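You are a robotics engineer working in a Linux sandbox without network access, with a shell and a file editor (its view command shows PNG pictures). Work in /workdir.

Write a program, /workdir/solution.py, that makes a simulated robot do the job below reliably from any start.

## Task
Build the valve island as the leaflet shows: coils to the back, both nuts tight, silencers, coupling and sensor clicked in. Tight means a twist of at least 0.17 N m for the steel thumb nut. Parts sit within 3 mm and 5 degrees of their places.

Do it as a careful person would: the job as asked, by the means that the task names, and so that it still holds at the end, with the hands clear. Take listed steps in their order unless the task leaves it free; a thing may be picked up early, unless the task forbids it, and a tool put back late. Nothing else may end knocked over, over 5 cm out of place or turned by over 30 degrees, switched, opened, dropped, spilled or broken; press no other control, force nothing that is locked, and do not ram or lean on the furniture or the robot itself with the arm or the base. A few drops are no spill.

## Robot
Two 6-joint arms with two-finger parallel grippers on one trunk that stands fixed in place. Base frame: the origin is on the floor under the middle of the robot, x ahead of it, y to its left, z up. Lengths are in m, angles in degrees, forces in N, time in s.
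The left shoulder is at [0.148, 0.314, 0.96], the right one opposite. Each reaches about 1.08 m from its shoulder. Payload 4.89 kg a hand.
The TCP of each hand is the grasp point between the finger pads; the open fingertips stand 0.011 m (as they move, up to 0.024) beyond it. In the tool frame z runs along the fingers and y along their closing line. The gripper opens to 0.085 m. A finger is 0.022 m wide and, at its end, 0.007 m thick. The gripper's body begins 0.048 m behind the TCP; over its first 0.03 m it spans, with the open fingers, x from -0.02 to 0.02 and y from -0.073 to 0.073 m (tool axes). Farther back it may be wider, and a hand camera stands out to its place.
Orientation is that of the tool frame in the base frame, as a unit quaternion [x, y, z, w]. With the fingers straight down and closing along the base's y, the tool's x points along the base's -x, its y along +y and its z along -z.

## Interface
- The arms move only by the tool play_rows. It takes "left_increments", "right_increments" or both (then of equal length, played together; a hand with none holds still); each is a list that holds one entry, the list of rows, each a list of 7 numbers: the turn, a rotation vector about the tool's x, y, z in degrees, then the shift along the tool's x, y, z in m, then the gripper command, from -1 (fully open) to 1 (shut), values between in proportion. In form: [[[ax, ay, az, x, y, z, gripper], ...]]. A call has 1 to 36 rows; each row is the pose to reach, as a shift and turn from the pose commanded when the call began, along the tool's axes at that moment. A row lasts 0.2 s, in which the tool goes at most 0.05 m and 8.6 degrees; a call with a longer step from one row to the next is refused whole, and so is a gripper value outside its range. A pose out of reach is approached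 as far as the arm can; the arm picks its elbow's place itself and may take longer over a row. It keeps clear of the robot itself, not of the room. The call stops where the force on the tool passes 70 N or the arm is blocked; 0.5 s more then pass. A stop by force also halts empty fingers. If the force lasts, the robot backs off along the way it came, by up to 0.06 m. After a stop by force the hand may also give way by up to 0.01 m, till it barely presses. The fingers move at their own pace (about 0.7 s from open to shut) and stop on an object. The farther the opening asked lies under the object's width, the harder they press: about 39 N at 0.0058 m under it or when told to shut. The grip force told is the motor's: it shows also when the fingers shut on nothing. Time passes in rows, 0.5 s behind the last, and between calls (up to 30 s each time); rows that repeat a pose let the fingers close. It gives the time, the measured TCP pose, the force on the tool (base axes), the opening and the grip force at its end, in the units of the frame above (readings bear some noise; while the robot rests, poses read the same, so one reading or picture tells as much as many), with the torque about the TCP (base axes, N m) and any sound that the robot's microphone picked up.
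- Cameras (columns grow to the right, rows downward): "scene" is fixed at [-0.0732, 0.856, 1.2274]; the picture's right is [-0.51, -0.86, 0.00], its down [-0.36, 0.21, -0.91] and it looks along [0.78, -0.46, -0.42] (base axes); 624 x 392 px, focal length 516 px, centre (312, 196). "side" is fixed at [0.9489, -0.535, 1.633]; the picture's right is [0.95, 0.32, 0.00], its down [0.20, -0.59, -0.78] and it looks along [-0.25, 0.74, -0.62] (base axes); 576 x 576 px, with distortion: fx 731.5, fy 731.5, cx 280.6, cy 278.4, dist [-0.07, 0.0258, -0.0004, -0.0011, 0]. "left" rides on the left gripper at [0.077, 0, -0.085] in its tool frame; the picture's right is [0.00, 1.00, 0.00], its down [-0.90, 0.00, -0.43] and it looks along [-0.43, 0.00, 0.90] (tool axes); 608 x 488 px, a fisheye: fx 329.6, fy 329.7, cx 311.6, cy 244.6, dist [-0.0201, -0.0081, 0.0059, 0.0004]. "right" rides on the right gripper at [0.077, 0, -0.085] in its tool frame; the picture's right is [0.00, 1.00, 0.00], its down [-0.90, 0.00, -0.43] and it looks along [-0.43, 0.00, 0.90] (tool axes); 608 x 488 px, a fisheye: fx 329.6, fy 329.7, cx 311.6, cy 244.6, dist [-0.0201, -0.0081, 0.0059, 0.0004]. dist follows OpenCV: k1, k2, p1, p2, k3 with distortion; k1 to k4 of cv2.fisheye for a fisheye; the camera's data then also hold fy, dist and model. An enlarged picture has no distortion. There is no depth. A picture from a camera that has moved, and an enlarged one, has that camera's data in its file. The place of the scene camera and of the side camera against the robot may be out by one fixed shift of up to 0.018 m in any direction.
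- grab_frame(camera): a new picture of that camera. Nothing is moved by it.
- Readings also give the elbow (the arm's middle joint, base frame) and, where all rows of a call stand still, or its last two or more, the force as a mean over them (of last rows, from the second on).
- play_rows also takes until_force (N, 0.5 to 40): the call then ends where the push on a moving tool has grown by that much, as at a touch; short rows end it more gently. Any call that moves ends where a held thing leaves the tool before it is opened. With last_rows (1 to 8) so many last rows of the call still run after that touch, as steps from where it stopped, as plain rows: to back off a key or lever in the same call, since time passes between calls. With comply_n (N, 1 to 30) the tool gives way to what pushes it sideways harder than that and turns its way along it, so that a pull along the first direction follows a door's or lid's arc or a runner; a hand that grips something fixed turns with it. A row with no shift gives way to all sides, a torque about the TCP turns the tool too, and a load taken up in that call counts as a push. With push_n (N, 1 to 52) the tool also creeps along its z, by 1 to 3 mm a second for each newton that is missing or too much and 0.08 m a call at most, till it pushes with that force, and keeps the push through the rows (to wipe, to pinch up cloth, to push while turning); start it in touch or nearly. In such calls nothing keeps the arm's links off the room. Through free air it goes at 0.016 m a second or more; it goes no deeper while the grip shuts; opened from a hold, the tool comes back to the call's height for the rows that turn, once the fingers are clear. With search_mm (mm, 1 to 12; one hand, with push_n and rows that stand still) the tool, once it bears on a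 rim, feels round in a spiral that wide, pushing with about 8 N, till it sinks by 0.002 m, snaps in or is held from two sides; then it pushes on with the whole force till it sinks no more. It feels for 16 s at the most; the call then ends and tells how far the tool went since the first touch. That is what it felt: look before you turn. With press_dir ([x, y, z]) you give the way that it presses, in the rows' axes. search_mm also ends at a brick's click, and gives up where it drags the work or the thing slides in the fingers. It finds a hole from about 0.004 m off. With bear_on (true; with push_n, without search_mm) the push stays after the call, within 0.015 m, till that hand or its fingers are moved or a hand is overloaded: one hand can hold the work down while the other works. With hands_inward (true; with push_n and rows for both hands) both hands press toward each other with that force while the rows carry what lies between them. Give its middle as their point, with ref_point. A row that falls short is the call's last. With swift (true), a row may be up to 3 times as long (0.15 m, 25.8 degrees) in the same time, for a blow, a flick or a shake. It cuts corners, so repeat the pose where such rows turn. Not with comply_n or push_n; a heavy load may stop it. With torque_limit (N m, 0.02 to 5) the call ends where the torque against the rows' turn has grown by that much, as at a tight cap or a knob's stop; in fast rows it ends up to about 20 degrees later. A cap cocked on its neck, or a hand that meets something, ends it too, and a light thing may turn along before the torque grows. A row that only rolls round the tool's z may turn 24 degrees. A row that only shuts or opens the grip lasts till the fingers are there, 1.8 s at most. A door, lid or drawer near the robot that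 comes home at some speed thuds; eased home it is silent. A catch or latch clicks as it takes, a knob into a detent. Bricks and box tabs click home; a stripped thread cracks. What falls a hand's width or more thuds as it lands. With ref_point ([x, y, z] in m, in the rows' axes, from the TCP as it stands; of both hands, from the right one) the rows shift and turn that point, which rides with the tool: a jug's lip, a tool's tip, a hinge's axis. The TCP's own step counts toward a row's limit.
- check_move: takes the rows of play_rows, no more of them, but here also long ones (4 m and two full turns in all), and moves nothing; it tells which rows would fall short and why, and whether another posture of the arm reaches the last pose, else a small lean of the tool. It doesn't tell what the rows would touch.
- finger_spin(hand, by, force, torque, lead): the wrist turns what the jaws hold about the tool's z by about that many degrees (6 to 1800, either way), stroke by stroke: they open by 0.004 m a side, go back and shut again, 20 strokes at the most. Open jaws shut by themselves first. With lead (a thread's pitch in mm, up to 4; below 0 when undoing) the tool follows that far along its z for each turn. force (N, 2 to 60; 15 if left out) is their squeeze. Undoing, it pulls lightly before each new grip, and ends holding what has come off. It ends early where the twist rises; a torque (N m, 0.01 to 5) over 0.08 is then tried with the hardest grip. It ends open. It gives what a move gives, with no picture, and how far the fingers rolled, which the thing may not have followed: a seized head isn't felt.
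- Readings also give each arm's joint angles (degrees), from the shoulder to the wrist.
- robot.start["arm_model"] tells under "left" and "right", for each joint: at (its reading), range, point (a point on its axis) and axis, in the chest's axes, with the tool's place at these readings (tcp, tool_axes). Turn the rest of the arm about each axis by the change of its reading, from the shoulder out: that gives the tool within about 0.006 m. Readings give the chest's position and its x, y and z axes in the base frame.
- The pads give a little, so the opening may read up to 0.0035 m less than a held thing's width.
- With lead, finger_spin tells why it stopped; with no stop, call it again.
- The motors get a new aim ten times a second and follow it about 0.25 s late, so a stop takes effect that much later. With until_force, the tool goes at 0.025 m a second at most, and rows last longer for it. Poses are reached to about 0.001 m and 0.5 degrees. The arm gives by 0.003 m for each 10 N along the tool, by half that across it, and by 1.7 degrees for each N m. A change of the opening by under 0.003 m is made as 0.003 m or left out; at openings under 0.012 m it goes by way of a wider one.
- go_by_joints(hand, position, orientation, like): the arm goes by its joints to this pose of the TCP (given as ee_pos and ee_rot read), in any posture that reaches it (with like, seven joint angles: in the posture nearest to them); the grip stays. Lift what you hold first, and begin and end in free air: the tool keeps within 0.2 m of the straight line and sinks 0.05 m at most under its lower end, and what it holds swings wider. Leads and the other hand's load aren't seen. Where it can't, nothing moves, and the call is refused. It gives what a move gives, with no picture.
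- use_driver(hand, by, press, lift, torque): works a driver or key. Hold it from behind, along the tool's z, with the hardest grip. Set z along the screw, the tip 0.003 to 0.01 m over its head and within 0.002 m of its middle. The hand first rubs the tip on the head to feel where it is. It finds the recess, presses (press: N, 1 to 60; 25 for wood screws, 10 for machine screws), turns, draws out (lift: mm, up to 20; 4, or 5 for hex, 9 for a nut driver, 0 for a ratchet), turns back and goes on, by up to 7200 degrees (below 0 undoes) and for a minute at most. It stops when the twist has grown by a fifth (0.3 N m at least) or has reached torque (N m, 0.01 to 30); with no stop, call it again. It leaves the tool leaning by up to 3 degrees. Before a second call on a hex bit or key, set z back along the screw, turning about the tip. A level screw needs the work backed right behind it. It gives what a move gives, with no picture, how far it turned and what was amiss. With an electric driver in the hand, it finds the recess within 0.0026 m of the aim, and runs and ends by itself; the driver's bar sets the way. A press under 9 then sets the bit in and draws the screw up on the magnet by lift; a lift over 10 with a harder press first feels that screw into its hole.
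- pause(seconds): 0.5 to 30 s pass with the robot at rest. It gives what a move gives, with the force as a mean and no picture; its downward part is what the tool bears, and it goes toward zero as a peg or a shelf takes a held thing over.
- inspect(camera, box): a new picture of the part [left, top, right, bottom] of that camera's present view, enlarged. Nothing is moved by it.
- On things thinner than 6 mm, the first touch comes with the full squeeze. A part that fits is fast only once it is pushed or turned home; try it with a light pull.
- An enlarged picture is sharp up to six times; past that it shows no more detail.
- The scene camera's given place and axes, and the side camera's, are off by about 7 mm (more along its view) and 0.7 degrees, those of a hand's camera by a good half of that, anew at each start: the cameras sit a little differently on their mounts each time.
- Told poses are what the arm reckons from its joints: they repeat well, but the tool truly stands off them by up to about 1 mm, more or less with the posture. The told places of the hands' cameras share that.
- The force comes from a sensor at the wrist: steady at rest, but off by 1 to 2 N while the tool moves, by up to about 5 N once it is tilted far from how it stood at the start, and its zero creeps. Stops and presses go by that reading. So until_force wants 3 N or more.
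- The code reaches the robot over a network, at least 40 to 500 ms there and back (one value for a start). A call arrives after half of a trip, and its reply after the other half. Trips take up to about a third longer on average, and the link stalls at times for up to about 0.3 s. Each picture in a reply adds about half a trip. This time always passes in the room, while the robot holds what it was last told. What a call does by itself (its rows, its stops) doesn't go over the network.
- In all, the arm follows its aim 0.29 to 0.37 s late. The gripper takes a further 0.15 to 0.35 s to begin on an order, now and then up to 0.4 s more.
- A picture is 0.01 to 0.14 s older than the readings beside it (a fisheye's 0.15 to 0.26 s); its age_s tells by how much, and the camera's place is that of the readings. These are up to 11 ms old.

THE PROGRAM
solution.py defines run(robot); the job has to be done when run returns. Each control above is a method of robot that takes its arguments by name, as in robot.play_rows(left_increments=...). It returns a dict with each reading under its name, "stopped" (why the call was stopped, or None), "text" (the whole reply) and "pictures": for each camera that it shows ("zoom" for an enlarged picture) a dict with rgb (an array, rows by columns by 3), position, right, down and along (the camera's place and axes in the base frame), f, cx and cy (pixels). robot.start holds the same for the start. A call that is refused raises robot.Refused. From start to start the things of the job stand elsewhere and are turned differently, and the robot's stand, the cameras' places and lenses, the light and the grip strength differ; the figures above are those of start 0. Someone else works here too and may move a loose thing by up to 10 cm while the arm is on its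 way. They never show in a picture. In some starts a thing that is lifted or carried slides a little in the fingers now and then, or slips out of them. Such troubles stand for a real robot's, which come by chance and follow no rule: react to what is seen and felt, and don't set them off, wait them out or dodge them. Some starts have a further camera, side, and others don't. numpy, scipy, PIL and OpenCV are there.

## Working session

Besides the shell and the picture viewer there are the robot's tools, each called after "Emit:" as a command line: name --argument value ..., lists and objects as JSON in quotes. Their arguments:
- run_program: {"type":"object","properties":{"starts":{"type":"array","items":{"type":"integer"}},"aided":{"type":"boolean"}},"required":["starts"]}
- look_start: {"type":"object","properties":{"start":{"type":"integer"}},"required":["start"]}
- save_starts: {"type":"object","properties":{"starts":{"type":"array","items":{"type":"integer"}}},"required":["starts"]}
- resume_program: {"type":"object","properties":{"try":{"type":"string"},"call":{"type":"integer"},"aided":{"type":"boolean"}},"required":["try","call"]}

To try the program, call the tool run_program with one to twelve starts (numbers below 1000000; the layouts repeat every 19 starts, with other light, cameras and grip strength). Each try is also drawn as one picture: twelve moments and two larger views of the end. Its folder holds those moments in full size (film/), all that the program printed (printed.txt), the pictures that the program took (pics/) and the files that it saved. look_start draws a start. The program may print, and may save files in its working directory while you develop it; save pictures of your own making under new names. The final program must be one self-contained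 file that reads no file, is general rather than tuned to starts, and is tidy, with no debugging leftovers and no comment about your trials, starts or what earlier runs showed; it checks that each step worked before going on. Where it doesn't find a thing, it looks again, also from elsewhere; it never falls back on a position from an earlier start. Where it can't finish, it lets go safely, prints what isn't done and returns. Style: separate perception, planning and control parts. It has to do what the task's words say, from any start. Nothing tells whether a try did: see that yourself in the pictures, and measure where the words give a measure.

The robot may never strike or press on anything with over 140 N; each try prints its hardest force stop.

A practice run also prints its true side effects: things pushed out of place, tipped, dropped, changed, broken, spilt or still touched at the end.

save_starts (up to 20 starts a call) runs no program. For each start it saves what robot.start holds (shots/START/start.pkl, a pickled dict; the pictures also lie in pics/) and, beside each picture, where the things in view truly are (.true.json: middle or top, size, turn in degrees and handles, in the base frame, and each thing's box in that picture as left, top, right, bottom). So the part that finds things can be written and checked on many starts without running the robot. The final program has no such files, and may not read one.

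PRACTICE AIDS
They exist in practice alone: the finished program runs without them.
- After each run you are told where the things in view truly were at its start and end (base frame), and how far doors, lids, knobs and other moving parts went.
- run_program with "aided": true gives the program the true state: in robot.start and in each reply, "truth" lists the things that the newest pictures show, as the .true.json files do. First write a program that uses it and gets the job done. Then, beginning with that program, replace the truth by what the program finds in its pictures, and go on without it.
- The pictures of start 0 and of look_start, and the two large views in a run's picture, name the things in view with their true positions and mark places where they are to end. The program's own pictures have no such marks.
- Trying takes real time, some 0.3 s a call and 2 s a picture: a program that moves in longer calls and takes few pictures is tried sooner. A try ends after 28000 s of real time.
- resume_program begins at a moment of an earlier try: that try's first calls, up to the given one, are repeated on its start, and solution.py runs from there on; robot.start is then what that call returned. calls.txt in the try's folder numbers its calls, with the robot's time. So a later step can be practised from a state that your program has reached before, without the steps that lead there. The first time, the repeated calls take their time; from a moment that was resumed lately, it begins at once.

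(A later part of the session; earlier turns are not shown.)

View /tmp/v.png

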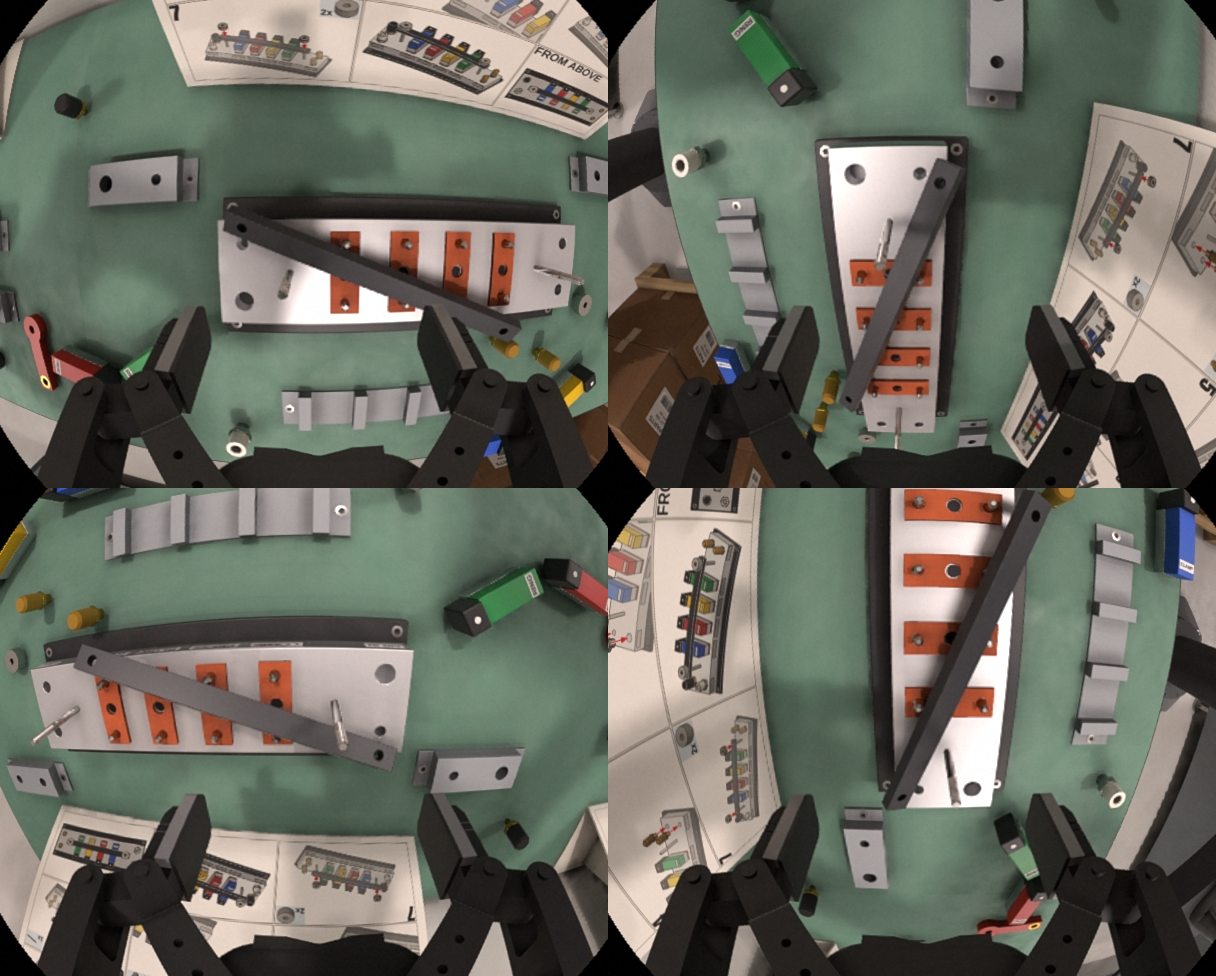

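```bash
cd /workdir && wc -l src/*.py && cat build.py && cat src/a_common.py src/b_shapes.py
```

```text
    89 src/a_common.py
   259 src/b_shapes.py
   107 src/bb_kinds.py
   294 src/c_view.py
   285 src/d_find.py
   142 src/e_scene.py
    85 src/f_reach.py
   440 src/g_plan.py
   145 src/h_control.py
   552 src/i_job.py
  2398 total
"""python3 build.py [extras]  |  python3 build.py --final"""
import glob,re,sys
s='\n\n'.join(open(f).read() for f in sorted(glob.glob('/workdir/src/*.py')))
if sys.argv[1:]==['--final']:
    s=''.join(l for l in s.splitlines(True) if not re.match(r'\s*(dbg|keep)\(',l))
    assert not re.search(r'\b(dbg|spoil|desc|true_error|_tb)\b|\bkeep\(|open\(',s.replace('is_open(','')),'leftover'
else:
    for f in sys.argv[1:]: s+='\n\n'+open(f).read()
compile(s,'solution.py','exec'); open('/workdir/solution.py','w').write(s); print(len(s.splitlines()),'lines')
"""Builds the valve island of the leaflet with the left arm.

The file has five parts: shapes (what the kit and the hand look like), perception (fits the shapes
to pictures), planning (reach, clearance, grasps), control (moves the arm) and the job itself.
Poses are 4 x 4 matrices in the base frame; lengths are in metres unless marked as MM.
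"""
from copy import copy
from dataclasses import dataclass, replace
from functools import cached_property, lru_cache

import cv2
import numpy as np
from scipy import ndimage
from scipy.optimize import least_squares
from scipy.spatial.transform import Rotation

MM = 0.001
DEG = np.pi / 180
UP = np.array([0.0, 0.0, 1.0])


class Trouble(Exception):
    """A step did not work out."""


# What a step can end in: trouble on the bench, or pictures and readings that the sums can make nothing of.
FAILURES = (Trouble, ArithmeticError, LookupError, TypeError, ValueError, cv2.error)


def unit(v):
    v = np.asarray(v, float)
    return v / np.maximum(np.linalg.norm(v, axis=-1, keepdims=True), 1e-12)


def frame(position=(0, 0, 0), rotation=None):
    pose = np.eye(4)
    pose[:3, 3] = position
    if rotation is not None:
        pose[:3, :3] = rotation
    return pose


def at_mm(x=0.0, y=0.0, z=0.0):
    return frame(np.array([x, y, z]) * MM)


def turn(axis, degrees):
    vector = np.eye(3)["xyz".index(axis)] * degrees * DEG
    return frame(rotation=cv2.Rodrigues(vector)[0])


def twist(six):
    return frame(six[:3], cv2.Rodrigues(np.asarray(six[3:6], float))[0])


def inverse(pose):
    return frame(-pose[:3, :3].T @ pose[:3, 3], pose[:3, :3].T)


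def carry(pose, points):
    return np.asarray(points, float) @ pose[:3, :3].T + pose[:3, 3]


def shifted(pose, by):
    return frame(by) @ pose


def rotvec(pose):
    return Rotation.from_matrix(pose[:3, :3]).as_rotvec()


def gap(a, b):
    """Distance and angle (degrees) between two poses."""
    step = inverse(a) @ b
    return np.linalg.norm(step[:3, 3]), np.linalg.norm(rotvec(step)) / DEG


def blend(a, b, share):
    step = inverse(a) @ b
    return a @ twist(np.r_[step[:3, 3], rotvec(step)] * share)


def angle_between(a, b):
    return np.arccos(np.clip(unit(a) @ unit(b), -1, 1)) / DEG


def heading(pose, axis=0):
    """The compass direction (degrees) of one of the pose's axes."""
    return np.arctan2(pose[1, axis], pose[0, axis]) / DEG
# ======================================================================================
# Shapes
# ======================================================================================

class Solid:
    """A convex prism or cone along z, given in MM.

    top and side are names from COLOURS; drawn tells how plainly the edges below a coloured top show.
    """

    def __init__(self, outline, z0, z1, top=None, side=None, taper=1.0, smooth=False, holes=(), drawn=1.0):
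        outline = np.asarray(outline, float) * MM
        middle = outline.mean(0)
        self.low = np.c_[outline, np.full(len(outline), z0 * MM)]
        self.high = np.c_[middle + (outline - middle) * taper, np.full(len(outline), z1 * MM)]
        self.top, self.side, self.smooth, self.drawn = top, side, smooth, drawn
        self.holes = np.reshape(holes, (-1, 3)) * MM
        self.normals = unit(np.cross(np.roll(self.low, -1, 0) - self.low, self.high - self.low))
        self.planes = np.vstack([np.c_[self.normals, -np.sum(self.normals * self.low, 1)],
                                 [0, 0, 1, -z1 * MM], [0, 0, -1, z0 * MM]])
        self.corners = np.vstack([self.low, self.high])
        self.centre = (self.corners.max(0) + self.corners.min(0)) / 2
        self.half = np.ptp(self.corners, axis=0) / 2

    @cached_property
    def wire(self):
        """Points along the edges, close enough to follow them through a fisheye."""
        ends = [(ring, np.roll(ring, 1, 0)) for ring in (self.low, self.high)] + [(self.low, self.high)]
        return np.vstack([np.linspace(a, b, 2 + int(np.abs(a - b).max() / 0.03)).reshape(-1, 3) for a, b in ends])

    def distance(self, points):
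        """Signed distance of the points from the solid's bounding box or cylinder."""
        d = np.abs(points - self.centre)
        if len(self.low) > 4:
            d = np.stack([np.hypot(d[..., 0], d[..., 1]) - self.half[:2].max(), d[..., 2] - self.half[2]], -1)
        else:
            d = d - self.half
        return np.linalg.norm(np.maximum(d, 0), axis=-1) + np.minimum(d.max(-1), 0)

    def edge_samples(self, step):
        """Rows of: point, tangent, the normals of both faces, whether the edge is sharp, weighted length."""
        rows = []

        def line(a, b, one, other, sharp):
            length, weight = np.linalg.norm(b - a), 1 if other is UP and self.top else self.drawn
            count = max(1, round(length / step))
            for share in (np.arange(count) + 0.5) / count:
                rows.append(np.r_[a + (b - a) * share, (b - a) / length, one, other, sharp, weight * length / count])

        for i, normal in enumerate(self.normals):
            line(self.low[i], self.high[i], normal, self.normals[i - 1], not self.smooth)
            for ring, face in ((self.low, -UP), (self.high, UP)):
                line(ring[i], ring[(i + 1) % len(ring)], normal, face, True)
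        for x, y, radius in self.holes:
            for ring, face in ((self.low, -UP), (self.high, UP)):
                rim = np.c_[circle(radius, 16) + [x, y], np.full(16, ring[0, 2])]
                for i in range(16):
                    rows.append(np.r_[rim[i], unit(rim[(i + 1) % 16] - rim[i - 1]), face, face, 1, step])
        return rows

    def face_samples(self, step):
        """Tuples of: point, normal, area, colour."""
        rows = []
        for i, normal in enumerate(self.normals):
            j = (i + 1) % len(self.low)
            width, height = np.linalg.norm(self.low[j] - self.low[i]), 2 * self.half[2]
            across, along = max(1, round(width / step)), max(1, round(height / step))
            for a in (np.arange(across) + 0.5) / across:
                foot, head = self.low[i] * (1 - a) + self.low[j] * a, self.high[i] * (1 - a) + self.high[j] * a
                for b in (np.arange(along) + 0.5) / along:
                    rows.append((foot * (1 - b) + head * b, normal, width * height / across / along, self.side))
        counts = np.maximum(2, np.round(2 * self.half[:2] / step)).astype(int)
        xs, ys = (c + h * ((2 * np.arange(n) + 1) / n - 1) for c, h, n in zip(self.centre, self.half, counts))
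        for ring, face in ((self.low, -UP), (self.high, UP)):
            for point in (np.array([x, y, ring[0, 2]]) for x in xs for y in ys):
                inside = (self.planes[:-2] @ np.r_[point, 1] < -0.5 * MM).all()
                if inside and all(np.hypot(*(point[:2] - hole[:2])) > hole[2] + MM for hole in self.holes):
                    rows.append((point, face, 4 * self.half[0] * self.half[1] / counts.prod(), self.top))
        return rows


def circle(radius, corners):
    angles = np.arange(corners) * 2 * np.pi / corners
    return radius * np.c_[np.cos(angles), np.sin(angles)]


def box(x0, x1, y0, y1, z0, z1, top=None, side=None, **more):
    return Solid([(x0, y0), (x1, y0), (x1, y1), (x0, y1)], z0, z1, top, side, **more)


def rod(radius, z0, z1, top=None, side=None, at=(0, 0), corners=24, **more):
    return Solid(circle(radius, corners) + at, z0, z1, top, side, smooth=corners > 12, **more)


class Shape:
    """A rigid thing made of solids. A shiny one mirrors the bench, and shows its colour only where it faces up."""

    def __init__(self, solids, step=2 * MM, shiny=False):
        self.solids, self.step, self.shiny = solids, step, shiny
        self.corners = np.vstack([s.corners for s in solids])
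        self.centre = (self.corners.max(0) + self.corners.min(0)) / 2
        self.radius = np.linalg.norm(self.corners - self.centre, axis=1).max()
        size = np.ptp(self.corners, axis=0)
        self.is_round = all(len(s.low) > 4 for s in solids)
        self.ends = self.centre + np.outer((-0.35, 0.35), size * (size == size.max()))

    @cached_property
    def _edges(self):
        return np.array([row for s in self.solids if s.drawn for row in s.edge_samples(self.step)])

    @cached_property
    def _faces(self):
        return [np.array(column) for column in zip(*(r for s in self.solids for r in s.face_samples(2 * self.step)))]

    @cached_property
    def skin(self):
        """Points all over the surface."""
        return np.vstack([self._faces[0], self.corners])

    @cached_property
    def swatches(self):
        """A sparse set of points, normals and colours from the coloured outer faces."""
        points, normals, areas, colours = self._faces
        shares = areas * colours.astype(bool) * (self.distance(points + normals * MM) > 0.5 * MM)
        chosen = np.random.default_rng(0).choice(len(points), 160, p=shares / shares.sum())
        return points[chosen], normals[chosen], colours[chosen]

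    def distance(self, points):
        return np.min([s.distance(points) for s in self.solids], axis=0)

    def hides(self, points, eye):
        """Which of the points the shape covers as seen from the eye (all in the shape's frame)."""
        hidden = np.zeros(len(points), bool)
        for solid in self.solids:
            outside = points @ solid.planes[:, :3].T + solid.planes[:, 3] + 0.1 * MM
            slope = (eye - points) @ solid.planes[:, :3].T
            crossing = -outside / np.where(np.abs(slope) < 1e-12, 1e-12, slope)
            enter = np.where(slope <= -1e-12, crossing, 0).max(1)
            leave = np.where(slope > -1e-12, crossing, 1).min(1)
            hidden |= np.maximum(enter, 0) < np.minimum(leave, 1)
        return hidden

    def edges(self, eye):
        """Points, tangents and lengths of the edge pieces that show from the eye."""
        e = self._edges
        one, other = (np.sum(e[:, k:k + 3] * (eye - e[:, :3]), 1) > 0 for k in (6, 9))
        e = e[(one != other) | (one & other & (e[:, 12] > 0))]
        e = e[~self.hides(e[:, :3], eye)]
        return e[:, :3], e[:, 3:6], e[:, 13]

    def faces(self, eye, up):
        """Points, seen areas and colours of the coloured face pieces that show from the eye."""
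        points, normals, areas, colours = self._faces
        facing = np.sum(normals * unit(eye - points), 1)
        keep = np.flatnonzero((facing > 0.15) & colours.astype(bool) & (normals @ up > (0.4 if self.shiny else -2)))
        keep = keep[~self.hides(points[keep], eye)]
        return points[keep], (areas * facing)[keep], colours[keep]


# The manifold's frame: the middle of its top face, x from the air inlet to the exhaust, y to the back.
STATIONS = (-67.5, -22.5, 22.5, 67.5)
STUDS = (-108, 108)
PORTS = {"sensor": (-142.5, 22, 4.3), "coupling": (-142.5, -22, 7.4),
         "back silencer": (142.5, 22, 5.4), "front silencer": (142.5, -22, 5.4)}
BENCH = -34
STEM = 13
SEAT_DEPTH = 11.8
STUD_TOP = 64
PIN_TOP = 14

MANIFOLD = Shape(
    [box(-161.6, 161.6, -40, 40, -0.01, 0, "pale", holes=[(x, 0, 4.2) for x in STATIONS] + list(PORTS.values())),
     box(-161.6, 161.6, -40, 40, -26, 0, drawn=0),
     box(-164, 164, -57.5, 57.5, BENCH, -26, "black", drawn=0)]
    + [rod(3, 0, STUD_TOP, at=(x, 0), corners=14, drawn=0) for x in STUDS]
    + [rod(3, 0, PIN_TOP, at=(x, y), corners=14, drawn=0) for x in STATIONS for y in (-22, 22)], step=5 * MM)

ISLAND = box(-162, 162, -40, 50, BENCH, STUD_TOP)
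RACK = (-19.5, -140, BENCH + 14)

# The gasket rack and the two empty holders are screwed to the bench round the manifold.
FIXTURES = Shape(
    [box(*plan, BENCH, BENCH + height, "pale") for *plan, height in (
        (-118, 79, -160, -120, 3), *((x - 6, x + 6, -160, -120, 14) for x in (-97.5, -45.5, 6.5, 58.5)),
        (-298, -203, 55, 93, 17), (-313, -188, 55, 93, 3), (200, 290, 74, 112, 17), (185, 305, 74, 112, 3))],
    step=4 * MM)

# The leaflet's frame lies in its leaning face, at the middle of the lower edge. It stands on a flat foot.
LEAFLET = Shape([box(-210, 210, 0, 0.01, 0, 305, None, "pale"), box(-210, 210, 0.5, 5, 0, 305, "pale", drawn=0),
                 box(-130, 130, 5, 110, 0, 305, drawn=0)], step=14 * MM)
LEAFLET_FOOT = Shape([box(-210, 210, 2, 145, -1, 2, "pale", drawn=0)], step=14 * MM)
LEAFLET_LEAN = 20.5

# The swing clamp kit at the left end of the bench belongs to another job.
OTHER_KIT = Shape(
    [box(*plan, BENCH, BENCH + height, colour) for *plan, height, colour in (
        (-432, -408, -163, -90, 14, "red"), (-580, -461, -81, -41, 3, "pale"), (-566, -476, -81, -41, 18, "pale"),
        (-580, -461, 9, 49, 3, "pale"), (-566, -476, 9, 49, 40, "pale"))]
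    + [rod(radius, BENCH, BENCH + height, colour, at=(x, y)) for x, y, radius, height, colour in (
        (-420, -81, 16.5, 14, "red"), (-534, -143, 14, 25, "black"), (-496, -61, 10, 41, "yellow"),
        (-545, -61, 10, 41, "blue"), (-496, 29, 9, 66, "orange"), (-545, 29, 11, 56, "pale"))], step=4 * MM)

# The other job's leaflet and clamp, and the wall behind the bench.
OTHER_LEAFLET = box(-900, -478, 150, 350, BENCH, BENCH + 290)
SURROUNDINGS = Shape([OTHER_LEAFLET, box(-900, -610, -120, 20, BENCH, BENCH + 130),
                      box(-900, 700, 350, 400, BENCH, 900)])
WORKTOP = (-520, 364, -222, 292)

GASKET = Shape([box(-11, 11, -31, 31, 0, 4, "orange", "orange", holes=[(0, -22, 3.6), (0, 0, 5), (0, 22, 3.6)])])
BAR = Shape([box(-122, 122, -9, 9, 0, 10, "black", "black", holes=[(x, 0, 3.8) for x in STUDS])], step=3 * MM)
NUT = Shape([rod(12.5, 4, 16, "pale", "pale", corners=12, holes=[(0, 0, 3.6)], drawn=0.3),
             rod(8.7, 0, 4, "pale", holes=[(0, 0, 3.6)], drawn=0.3)], step=1.5 * MM, shiny=True)


def valve_shape(colour):
    return Shape([box(-10.9, 10.9, -30.9, 30.9, 0, 14, drawn=0.3),
                  box(-10.6, 10.6, -30.6, 30.6, 14, 33.8, colour, colour),
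                  box(-9.6, 9.6, -25.2, -17.2, 33.7, 34.05, "pale", drawn=0.1),
                  box(-9.7, 9.7, 31, 49.5, 5.3, 39.7, "black", "black", drawn=0.6),
                  rod(2.5, 39.7, 40.7, "pale", at=(0, 40.3), corners=14, drawn=0.1)])


def fitting_shape(stem, hexagon, head, with_hexagon):
    """A push-in fitting. Without the hexagon's edges it looks the same however it is turned."""
    radius, top, colour = hexagon
    return Shape([rod(stem - 1, 0, 1.2, drawn=0), rod(stem, 1.2, STEM, None, colour, drawn=0.5),
                  rod(radius, STEM, top, None, colour, corners=6, drawn=float(with_hexagon)), *head],
                 step=1.5 * MM, shiny=colour is None)


SILENCER = (4.9, (9, 16.5, "brass"), [rod(8, 16.5, 39, None, "brass"), rod(8, 39, 42, "brass", "brass", taper=0.75)])
SENSOR = (3.9, (11, 17.5, "brass"),
          [rod(10.5, 17.5, 41, None, "black"), rod(10.5, 41, 44, "black", "black", taper=0.81)])
COUPLING = (6.9, (11.5, 19.3, None), [rod(9.5, 19.3, 38, "pale", "pale", holes=[(0, 0, 5.5)])])


FULL_OPENING = 0.085
HAND_CAMERA = box(37, 100, -15, 15, -128, -84)


def fingertip(opening):
    """How far the fingertips stand beyond the TCP: the fingers swing forward as they close."""
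    return np.sqrt(0.05715 ** 2 - (opening / 2 - 0.0055) ** 2) - 0.0329


@lru_cache(maxsize=None)
def hand_shape(opening_mm, with_camera=True):
    """The gripper in the tool frame."""
    tip, w = fingertip(opening_mm * MM) / MM, opening_mm / 2
    solids = [box(-16, 16, -42, 42, -103, -49), rod(38, -160, -103), box(-56, -36, -15, 15, -123, -84)]
    for s in (-1, 1):
        for half_width, y0, y1, z0, z1 in ((11, w, w + 7, tip - 38, tip), (7, w + 7, w + 13.5, tip - 42, tip - 6),
                                           (15, w + 1, w + 15, tip - 52, tip - 38),
                                           (14, w + 13, w + 32, tip - 60, tip - 43),
                                           (20, 6, w + 12, -84, tip - 52),
                                           (14, w + 20, max(w + 33, 45 + w / 2), tip - 75, tip - 58),
                                           (14, 30, 64 + w / 4, -96, tip - 75)):
            solids.append(box(-half_width, half_width, *sorted((s * y0, s * y1)), z0, z1))
    return Shape(solids + [HAND_CAMERA] * with_camera)
```

```bash
cd /workdir && cat src/bb_kinds.py src/c_view.py
```

```text
@dataclass(eq=False)
class Pinch:
    """A way to hold a part: the closing line, the width along it, and points midway between the faces held."""
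    across: np.ndarray
    width: float
    face: np.ndarray
    cost: float = 0.0


def pinch(across, width, xs, ys, zs, cost=0.0):
    axes = [np.arange(low, high + 0.01, 1.0) for low, high in (xs, ys, zs)]
    return Pinch(unit(across), width * MM, np.stack(np.meshgrid(*axes), -1).reshape(-1, 3) * MM, cost)


def round_pinches(width, z0, z1, step=15):
    return [pinch(turn("z", angle)[:3, 0], width, (0, 0), (0, 0), (z0, z1)) for angle in range(0, 180, step)]


@dataclass(eq=False)
class Kind:
    """What the parts of one kind share."""
    name: str
    count: int
    shape: Shape
    colour: str                 # the colour that it is spotted by
    pinches: list
    depth: float                # how far (MM) the fingers should reach over it
    falls: list                 # turns from upright to the other ways it can lie
    twins: list                 # turns about its middle that leave it the same
    lean: float = 32.0          # how far the hand may lean while it sets the part in
    offset: float = 0.0         # how far (MM) from its middle, towards the camera, it is best held
    detailed: Shape = None      # with the edges that tell how a round part is turned
    lookalikes: tuple = ()      # moves after which it looks nearly the same
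    slants: tuple = ()          # turns from upright in which it is let go so that it falls flat

    @cached_property
    def rests(self):
        """Poses in which it lies on the plane z = 0, upright first."""
        return [self.resting(tilt) for tilt in [np.eye(4), *self.falls]]

    @cached_property
    def releases(self):
        """Poses in which it can be let go on the plane z = 0, the more upright ones first."""
        return sorted([*self.rests, *map(self.resting, self.slants)], key=lambda rest: -round(rest[2, 2], 1))

    def resting(self, tilt):
        pose = tilt @ frame(-self.shape.centre)
        return shifted(pose, -UP * carry(pose, self.shape.corners)[:, 2].min())

    @cached_property
    def symmetries(self):
        return [frame(self.shape.centre) @ twin @ frame(-self.shape.centre) for twin in [np.eye(4), *self.twins]]

    def patch(self, rest):
        """The middle and the size of the patch of its colour that it shows from above."""
        corners = carry(rest, np.vstack([s.corners for s in self.shape.solids if self.colour in (s.top, s.side)]))
        low, high = corners.min(0), corners.max(0)
        return low + (high - low) * [0.5, 0.5, 0.8], (high - low)[:2]

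    def doubts(self, rest):
        """Turns about the patch's middle that the patch alone leaves open."""
        size = self.patch(rest)[1]
        if self.shape is GASKET:
            return [np.eye(4), *(turn("y", a) for a in (-42, -22, 22, 42)), *(turn("x", a) for a in (-24, -12, 12, 24))]
        if self.shape is BAR or (self.shape.is_round and abs(rest[2, 2]) > 0.9):
            return [np.eye(4)]
        if size.max() > 1.7 * size.min():
            return [turn("z", half + yaw) for half in (0, 180) for yaw in (-26, -13, 0, 13, 26)]
        return [turn("z", yaw) for yaw in range(0, 360, 20)]

    def righted(self, pose):
        """Of the poses that look the same, the most upright."""
        return max((pose @ symmetry for symmetry in self.symmetries), key=lambda twin: round(twin[2, 2], 3))


def valve(colour):
    pinches = [pinch((1, 0, 0), 21.4, (0, 0), (-30, 30), (1, 33)),
               pinch((0, 1, 0), 80.4, (-9, 9), (9.3, 9.3), (6, 33), 6),
               pinch((0, 0, 1), 33.8, (-10, 10), (-30, 18), (16.9, 16.9), 2)]
    falls = [turn("y", 90), turn("y", -90), turn("x", 90), turn("x", -90), turn("x", 185)]
    return Kind(f"{colour} valve", 1, valve_shape(colour), colour, pinches, 18, falls, [])


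def fitting(name, count, spec, colour, width, head):
    twins = [turn("z", angle) for angle in range(60, 360, 60)]
    return Kind(name, count, fitting_shape(*spec, False), colour, round_pinches(width, *head), 17,
                [turn("x", 90), turn("x", 180)], twins, lean=50, detailed=fitting_shape(*spec, True))


FLAT_TWINS = [turn("z", 180), turn("x", 180), turn("y", 180)]
VALVES = [valve(colour) for colour in ("blue", "red", "yellow", "green")]
GASKETS = Kind("gasket", 4, GASKET, "orange",
               [pinch((1, 0, 0), 22, (0, 0), (-30, 30), (0, 4)), pinch((0, 1, 0), 62, (-10, 10), (0, 0), (0, 4), 1),
                pinch((0, 0, 1), 4, (-11, 11), (-30, 30), (2, 2))],
               4, [], FLAT_TWINS, slants=(turn("y", 50), turn("y", -50)))
BARS = Kind("hold-down bar", 1, BAR, "black",
            [pinch((0, 1, 0), 18, (-60, 60), (0, 0), (0, 10)), pinch((0, 0, 1), 10, (-60, 60), (-9, 9), (5, 5))],
            10, [turn("x", 90)], FLAT_TWINS, lean=25, offset=18, slants=(turn("x", 50), turn("x", -50)))
NUTS = Kind("thumb nut", 2, NUT, "pale", round_pinches(24.4, 4, 16), 12,
            [turn("x", 90) @ turn("z", 15), turn("x", 180)], [turn("z", angle) for angle in (90, 180, 270)],
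            lean=1, lookalikes=(at_mm(z=20) @ turn("x", 180),))
SILENCERS = fitting("silencer", 2, SILENCER, "brass", 16, (17, 39))
SENSORS = fitting("sensor", 1, SENSOR, "black", 21, (18, 41))
COUPLINGS = fitting("coupling", 1, COUPLING, "pale", 19, (20, 38))

# The order in which they are looked for: the plain ones come last, when much of the picture is accounted for.
KINDS = [*VALVES, GASKETS, BARS, SILENCERS, SENSORS, COUPLINGS, NUTS]
# ======================================================================================
# Perception: pictures, and shapes fitted to them
# ======================================================================================

BENCH_COLOUR = np.array([85, 108, 96])

# The ranges of View.chroma that count as each colour.
COLOURS = {
    "black": ((-0.10, 0.15), (-0.10, 0.15), (-9, -0.30)),
    "pale": ((-0.06, 0.12), (-0.11, 0.05), (-0.45, 9)),
    "brass": ((-0.03, 0.35), (-1.10, -0.45), (-9, 9)),
    "yellow": ((0.05, 0.32), (-2.50, -0.70), (-9, 9)),
    "orange": ((0.40, 0.85), (-0.65, -0.26), (-9, 9)),
    "red": ((0.50, 2.00), (-0.18, 0.10), (-9, 9)),
    "green": ((-2.00, -0.42), (-1.00, -0.25), (-9, 9)),
    "blue": ((-1.00, -0.15), (0.30, 1.50), (-9, 9)),
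}
LOOKALIKES = {"pale": "black", "brass": "yellow", "orange": "red", "red": "orange"}
NO_SHIFT = np.zeros((1, 3))


class Camera:
    """Where a camera sits on its carrier, and its colour balance; both are refined during the job."""

    def __init__(self, mount):
        self.mount = mount
        self.gains = np.ones(3, np.float32)


def told_camera_pose(picture):
    axes = np.column_stack([picture["right"], picture["down"], picture["along"]])
    return frame(picture["position"], Rotation.from_matrix(axes).as_matrix())


def sample(image, uv):
    """The image's values at pixel places of any shape; zero outside."""
    flat = uv.reshape(-1, 2).astype(np.float32)
    grid = np.pad(flat, ((0, -len(flat) % 1024 + 1024), (0, 0))).reshape(-1, 1024, 2)
    values = cv2.remap(image, grid, None, cv2.INTER_LINEAR, borderMode=cv2.BORDER_CONSTANT)
    return values.reshape(-1, *image.shape[2:])[:len(flat)].reshape(*uv.shape[:-1], *image.shape[2:])


def ramp(x, zero, one):
    return np.clip((x - zero) / (one - zero), 0, 1)


class View:
    """One picture, taken by a camera whose carrier (the tool, or the room) had the given pose."""

    def __init__(self, picture, camera, carrier, opening=None):
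        self.picture, self.camera, self.carrier, self.opening = picture, camera, carrier, opening
        self.rgb = np.asarray(picture["rgb"])
        self.f = picture["f"]
        self._maps = {}

    @property
    def pose(self):
        return self.carrier @ self.camera.mount

    @property
    def eye(self):
        return self.pose[:3, 3]

    @property
    def hand(self):
        return hand_shape(round(self.opening / MM), with_camera=False)

    def pixels(self, local):
        """Pixel places of points given in the camera's frame."""
        flat = local[..., :2] / np.maximum(local[..., 2:], 1e-4)
        if self.picture.get("model") == "fisheye":
            radius = np.maximum(np.linalg.norm(flat, axis=-1, keepdims=True), 1e-9)
            theta = np.arctan(radius)
            bulge = sum(k * theta ** (2 * i + 2) for i, k in enumerate(self.picture["dist"]))
            flat = flat / radius * theta * (1 + bulge)
        return flat * self.f + [self.picture["cx"], self.picture["cy"]]

    def project(self, points):
        return self.pixels(carry(inverse(self.pose), points))

    def scale(self, point):
        """Pixels to the metre at that point."""
        return self.f / np.linalg.norm(point - self.eye)

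    def shows(self, point):
        """Whether the point is in the picture and not behind the hand."""
        return carry(inverse(self.pose), point)[2] > 0.02 and sample(self.clear, self.project(point[None]))[0] > 0.5

    def silhouette(self, solids, pose):
        mask = np.zeros(self.rgb.shape[:2], np.uint8)
        to_camera = inverse(self.pose) @ pose
        for solid in solids:
            local = carry(to_camera, solid.wire)
            local = local[local[:, 2] > 0.15 * np.linalg.norm(local, axis=1)]
            if len(local) > 2:
                cv2.fillConvexPoly(mask, cv2.convexHull(self.pixels(local).round().astype(np.int32)), 1)
        return mask

    @cached_property
    def inside(self):
        mask = np.zeros(self.rgb.shape[:2], np.float32)
        mask[4:-4, 4:-4] = ndimage.maximum_filter(self.rgb.max(2), 5)[4:-4, 4:-4] > 0
        return ndimage.minimum_filter(mask, 5)

    @cached_property
    def clear(self):
        """One where the picture shows the room and not the hand itself."""
        if self.opening is None:
            return self.inside
        hand = self.silhouette(self.hand.solids, self.carrier)
        return self.inside * (1 - ndimage.maximum_filter(hand, 1 + 2 * round(self.f * 0.02)))

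    @cached_property
    def tones(self):
        return cv2.GaussianBlur(np.log(self.rgb.astype(np.float32) + 25), (0, 0), 0.9)

    def directions(self, level):
        """Edge directions (as doubled angles, of length one on a clear edge) of the picture shrunk by 2 ** level."""
        if level not in self._maps:
            small = self.tones
            for _ in range(level):
                small = cv2.pyrDown(small)
            small = cv2.GaussianBlur(small, (0, 0), 0.6)
            gx, gy = (cv2.Sobel(small, cv2.CV_32F, *order) / 2.6 for order in ((1, 0), (0, 1)))
            xx, yy, xy = (gx * gx).sum(2), (gy * gy).sum(2), (gx * gy).sum(2)
            self._maps[level] = np.dstack([xx - yy, 2 * xy]) / (xx + yy + 0.2 ** 2)[..., None]
        return self._maps[level]

    def likeness(self, name):
        """How much each pixel looks like the named colour, from 0 to 255."""
        if name not in self._maps:
            limits = zip(self.chroma(), COLOURS[name], (0.07, 0.07, 0.2))
            shares = [ramp(np.minimum(x - low, high - x), -soft, 0) for x, (low, high), soft in limits]
            self._maps[name] = (255 * np.min(shares, 0)).astype(np.uint8)
        return self._maps[name]

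    def chroma(self):
        """Logarithms of red over green and of blue over green, and of the brightness against the bench's."""
        balanced = cv2.GaussianBlur(self.rgb.astype(np.float32), (0, 0), 1.0) * self.camera.gains
        r, g, b = logs = np.moveaxis(np.log(balanced + 8), 2, 0)
        return r - g, b - g, logs.max(0) - np.float32(np.log(BENCH_COLOUR[1] + 8))

    def edge_offsets(self, uv, normals, reach):
        """How far along each normal the nearest clear edge lies (pixels), and how clear it is."""
        steps = np.arange(-reach - 1, reach + 2)
        along = normals[:, ::-1] * [1, -1]
        profile = sum(sample(self.tones, (uv + k * along)[:, None] + steps[:, None] * normals[:, None])
                      for k in (-1.5, 0, 1.5)) / 3
        slope = np.linalg.norm(profile[:, 2:] - profile[:, :-2], axis=2)
        peaks = (slope[:, 1:-1] >= slope[:, 2:]) & (slope[:, 1:-1] > slope[:, :-2])
        merit = peaks * slope[:, 1:-1] / (slope[:, 1:-1] + 0.25) * np.exp(-(steps[2:-2] / reach) ** 2)
        best, rows = merit.argmax(1), np.arange(len(uv))
        before, peak, after = (slope[rows, best + k] for k in range(3))
        between = 0.5 * (before - after) / np.minimum(before - 2 * peak + after, -1e-6)
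        clearness = ramp(peak, 0.03, 0.12) * (merit.max(1) > 0)
        return steps[2:-2][best] + np.clip(between, -0.5, 0.5), clearness


def uncovered(view, shape, pose, points, covers):
    """Which of the shape's points are not hidden by any of the covers, which are pairs of shape and pose."""
    keep = np.ones(len(points), bool)
    sight = np.linspace(carry(pose, shape.centre), view.eye, 40)
    for cover, cover_pose in covers:
        back = inverse(cover_pose)
        if np.linalg.norm(carry(back, sight) - cover.centre, axis=1).min() < cover.radius + shape.radius + 5 * MM:
            keep &= ~cover.hides(carry(back @ pose, points), carry(back, view.eye))
    return keep


def outline(view, shape, pose, covers=()):
    """The shape's edges as the view should show them: points in the shape's frame, pixels, normals, lengths."""
    edges = shape.edges(carry(inverse(pose), view.eye))
    keep = uncovered(view, shape, pose, edges[0], covers)
    points, tangents, lengths = (column[keep] for column in edges)
    uv = view.project(carry(pose, points))
    along = (view.project(carry(pose, points + tangents * 1e-4)) - uv) / 1e-4
    return points, uv, unit(along)[:, ::-1] * [1, -1], lengths * np.linalg.norm(along, axis=1)


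@dataclass
class EdgeMatch:
    """Points of a shape and the picture edges that were found for them."""
    view: View
    points: np.ndarray
    normals: np.ndarray
    found: np.ndarray
    weights: np.ndarray
    expected: float

    def misses(self, pose):
        return np.sum((self.view.project(carry(pose, self.points)) - self.found) * self.normals, 1)


def match_edges(view, shape, pose, reach, covers=(), held=False):
    """Looks for the shape's edges within reach (metres) of where they should be, but not behind the covers."""
    points, uv, normals, lengths = outline(view, shape, pose, covers)
    keep = sample(view.inside if held else view.clear, uv) > 0.99
    scale = view.scale(carry(pose, shape.centre))
    offsets, clearness = view.edge_offsets(uv[keep], normals[keep], max(3, round(reach * scale)))
    shares = np.minimum(lengths[keep] / scale / shape.step, 1)
    return EdgeMatch(view, points[keep], normals[keep], uv[keep] + offsets[:, None] * normals[keep],
                     clearness * shares, shares.sum())


@dataclass
class Fit:
    pose: np.ndarray
    support: float      # the share of the expected edges that the pictures show there
    colour: float       # the share of the expected colours that they show there
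    seen: float         # how many times over all the pictures together had it in view

    @property
    def rating(self):
        return self.support * min(1.0, 0.1 + 1.2 * self.colour) * min(1.0, self.seen / 0.8)


def refine(shape, pose, views, spread, reaches=(3 * MM, 2 * MM, MM, 0.5 * MM), prior=None, axes=None, **options):
    """Moves the shape onto the pictures' edges.

    spread tells how far it may leave the prior pose: along the three axes (MM) and about them (degrees).
    """
    prior = pose if prior is None else prior
    pivot = frame(carry(prior, shape.centre), None if axes is None else axes[:3, :3])
    relative = inverse(pivot) @ prior
    sigma = np.asarray(spread, float) * ([MM] * 3 + [DEG] * 3)
    start = inverse(pivot) @ pose @ inverse(relative)
    state = np.r_[start[:3, 3], rotvec(start)]

    def posed(six):
        return pivot @ twist(six) @ relative

    for reach in np.repeat(reaches, 2):
        matches = [match_edges(view, shape, posed(state), reach, **options) for view in views]
        scales = np.concatenate([np.full(len(m.points), m.view.scale(pivot[:3, 3])) for m in matches])
        weights = np.concatenate([m.weights for m in matches])

        def misses(six):
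            return np.concatenate([m.misses(posed(six)) for m in matches])

        miss = misses(state)
        slopes = np.stack([(misses(state + step) - miss) / 1e-5 for step in np.eye(6) * 1e-5], 1)
        noise = np.hypot(0.7, 0.2 * MM * scales)
        change = np.zeros(6)
        for width in (1.0, 0.6, 0.4, 0.3):
            excess = (miss + slopes @ change) / np.maximum(width * reach * scales, 0.8)
            w = weights / noise ** 2 / (1 + excess ** 2) ** 2
            change = np.linalg.solve(slopes.T * w @ slopes / 4 + np.diag(sigma ** -2),
                                     -slopes.T * w @ miss / 4 - state / sigma ** 2)
        state = state + change
    close = np.abs(miss + slopes @ change) < np.maximum(1.0, 0.45 * MM * scales)
    expected = sum(m.expected for m in matches)
    agreeing, seen = sum(colour_scores(view, shape, posed(state), NO_SHIFT, **options) for view in views)[:, 0]
    colour = (agreeing + 5 * MM ** 2) / (seen + 5 * MM ** 2)
    eyes = carry(inverse(pose), [view.eye for view in views])
    whole = np.mean([np.minimum(shape.edges(eye)[2] / shape.step, 1).sum() for eye in eyes])
    return Fit(posed(state), (weights * close).sum() / max(expected, 1), colour, expected / whole)


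def edge_scores(view, shape, pose, shifts, blur, covers=(), held=False):
    """For each shift of the shape: the length (metres) of its edges that agree with the picture's, and that in view."""
    to_camera, scale = inverse(view.pose), view.scale(carry(pose, shape.centre))
    points, _, normals, lengths = outline(view, shape, pose, covers)
    uv = view.pixels(carry(to_camera @ pose, points) + (shifts @ to_camera[:3, :3].T)[:, None])
    level = int(np.clip(np.round(np.log2(blur * scale / 1.3)), 0, 4))
    doubled = np.c_[normals[:, 0] ** 2 - normals[:, 1] ** 2, 2 * normals[:, 0] * normals[:, 1]]
    weights = sample(view.inside if held else view.clear, uv) * lengths / scale
    agreement = np.sum(sample(view.directions(level), uv / 2 ** level) * doubled, 2)
    return np.array([(weights * agreement).sum(1), weights.sum(1)])


def colour_scores(view, shape, pose, shifts, covers=(), held=False):
    """For each shift of the shape: the area of its coloured faces that shows their colour, and that in view."""
    to_camera = inverse(view.pose)
    faces = shape.faces(carry(inverse(pose), view.eye), pose[2, :3])
    keep = uncovered(view, shape, pose, faces[0], covers)
    points, areas, names = (column[keep] for column in faces)
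    uv = view.pixels(carry(to_camera @ pose, points) + (shifts @ to_camera[:3, :3].T)[:, None])
    weights = sample(view.inside if held else view.clear, uv) * areas
    agreement = np.zeros_like(weights)
    for name in set(names):
        agreement[:, names == name] = sample(view.likeness(name), uv[:, names == name]) / 255
    return np.array([(weights * agreement).sum(1), weights.sum(1)])


def share_of(scores):
    agreeing, seen = sum(scores)
    return agreeing / np.maximum(seen, 0.6 * seen.max() + 1e-12)


def best_shift(shape, pose, views, shifts, blur, **options):
    """The merit and the pose of the shift at which edges and colours agree best with the pictures."""
    edge = share_of(edge_scores(view, shape, pose, shifts, blur, **options) for view in views)
    merit = edge + 0.7 * share_of(colour_scores(view, shape, pose, shifts, **options) for view in views)
    return merit.max(), shifted(pose, shifts[merit.argmax()])
```

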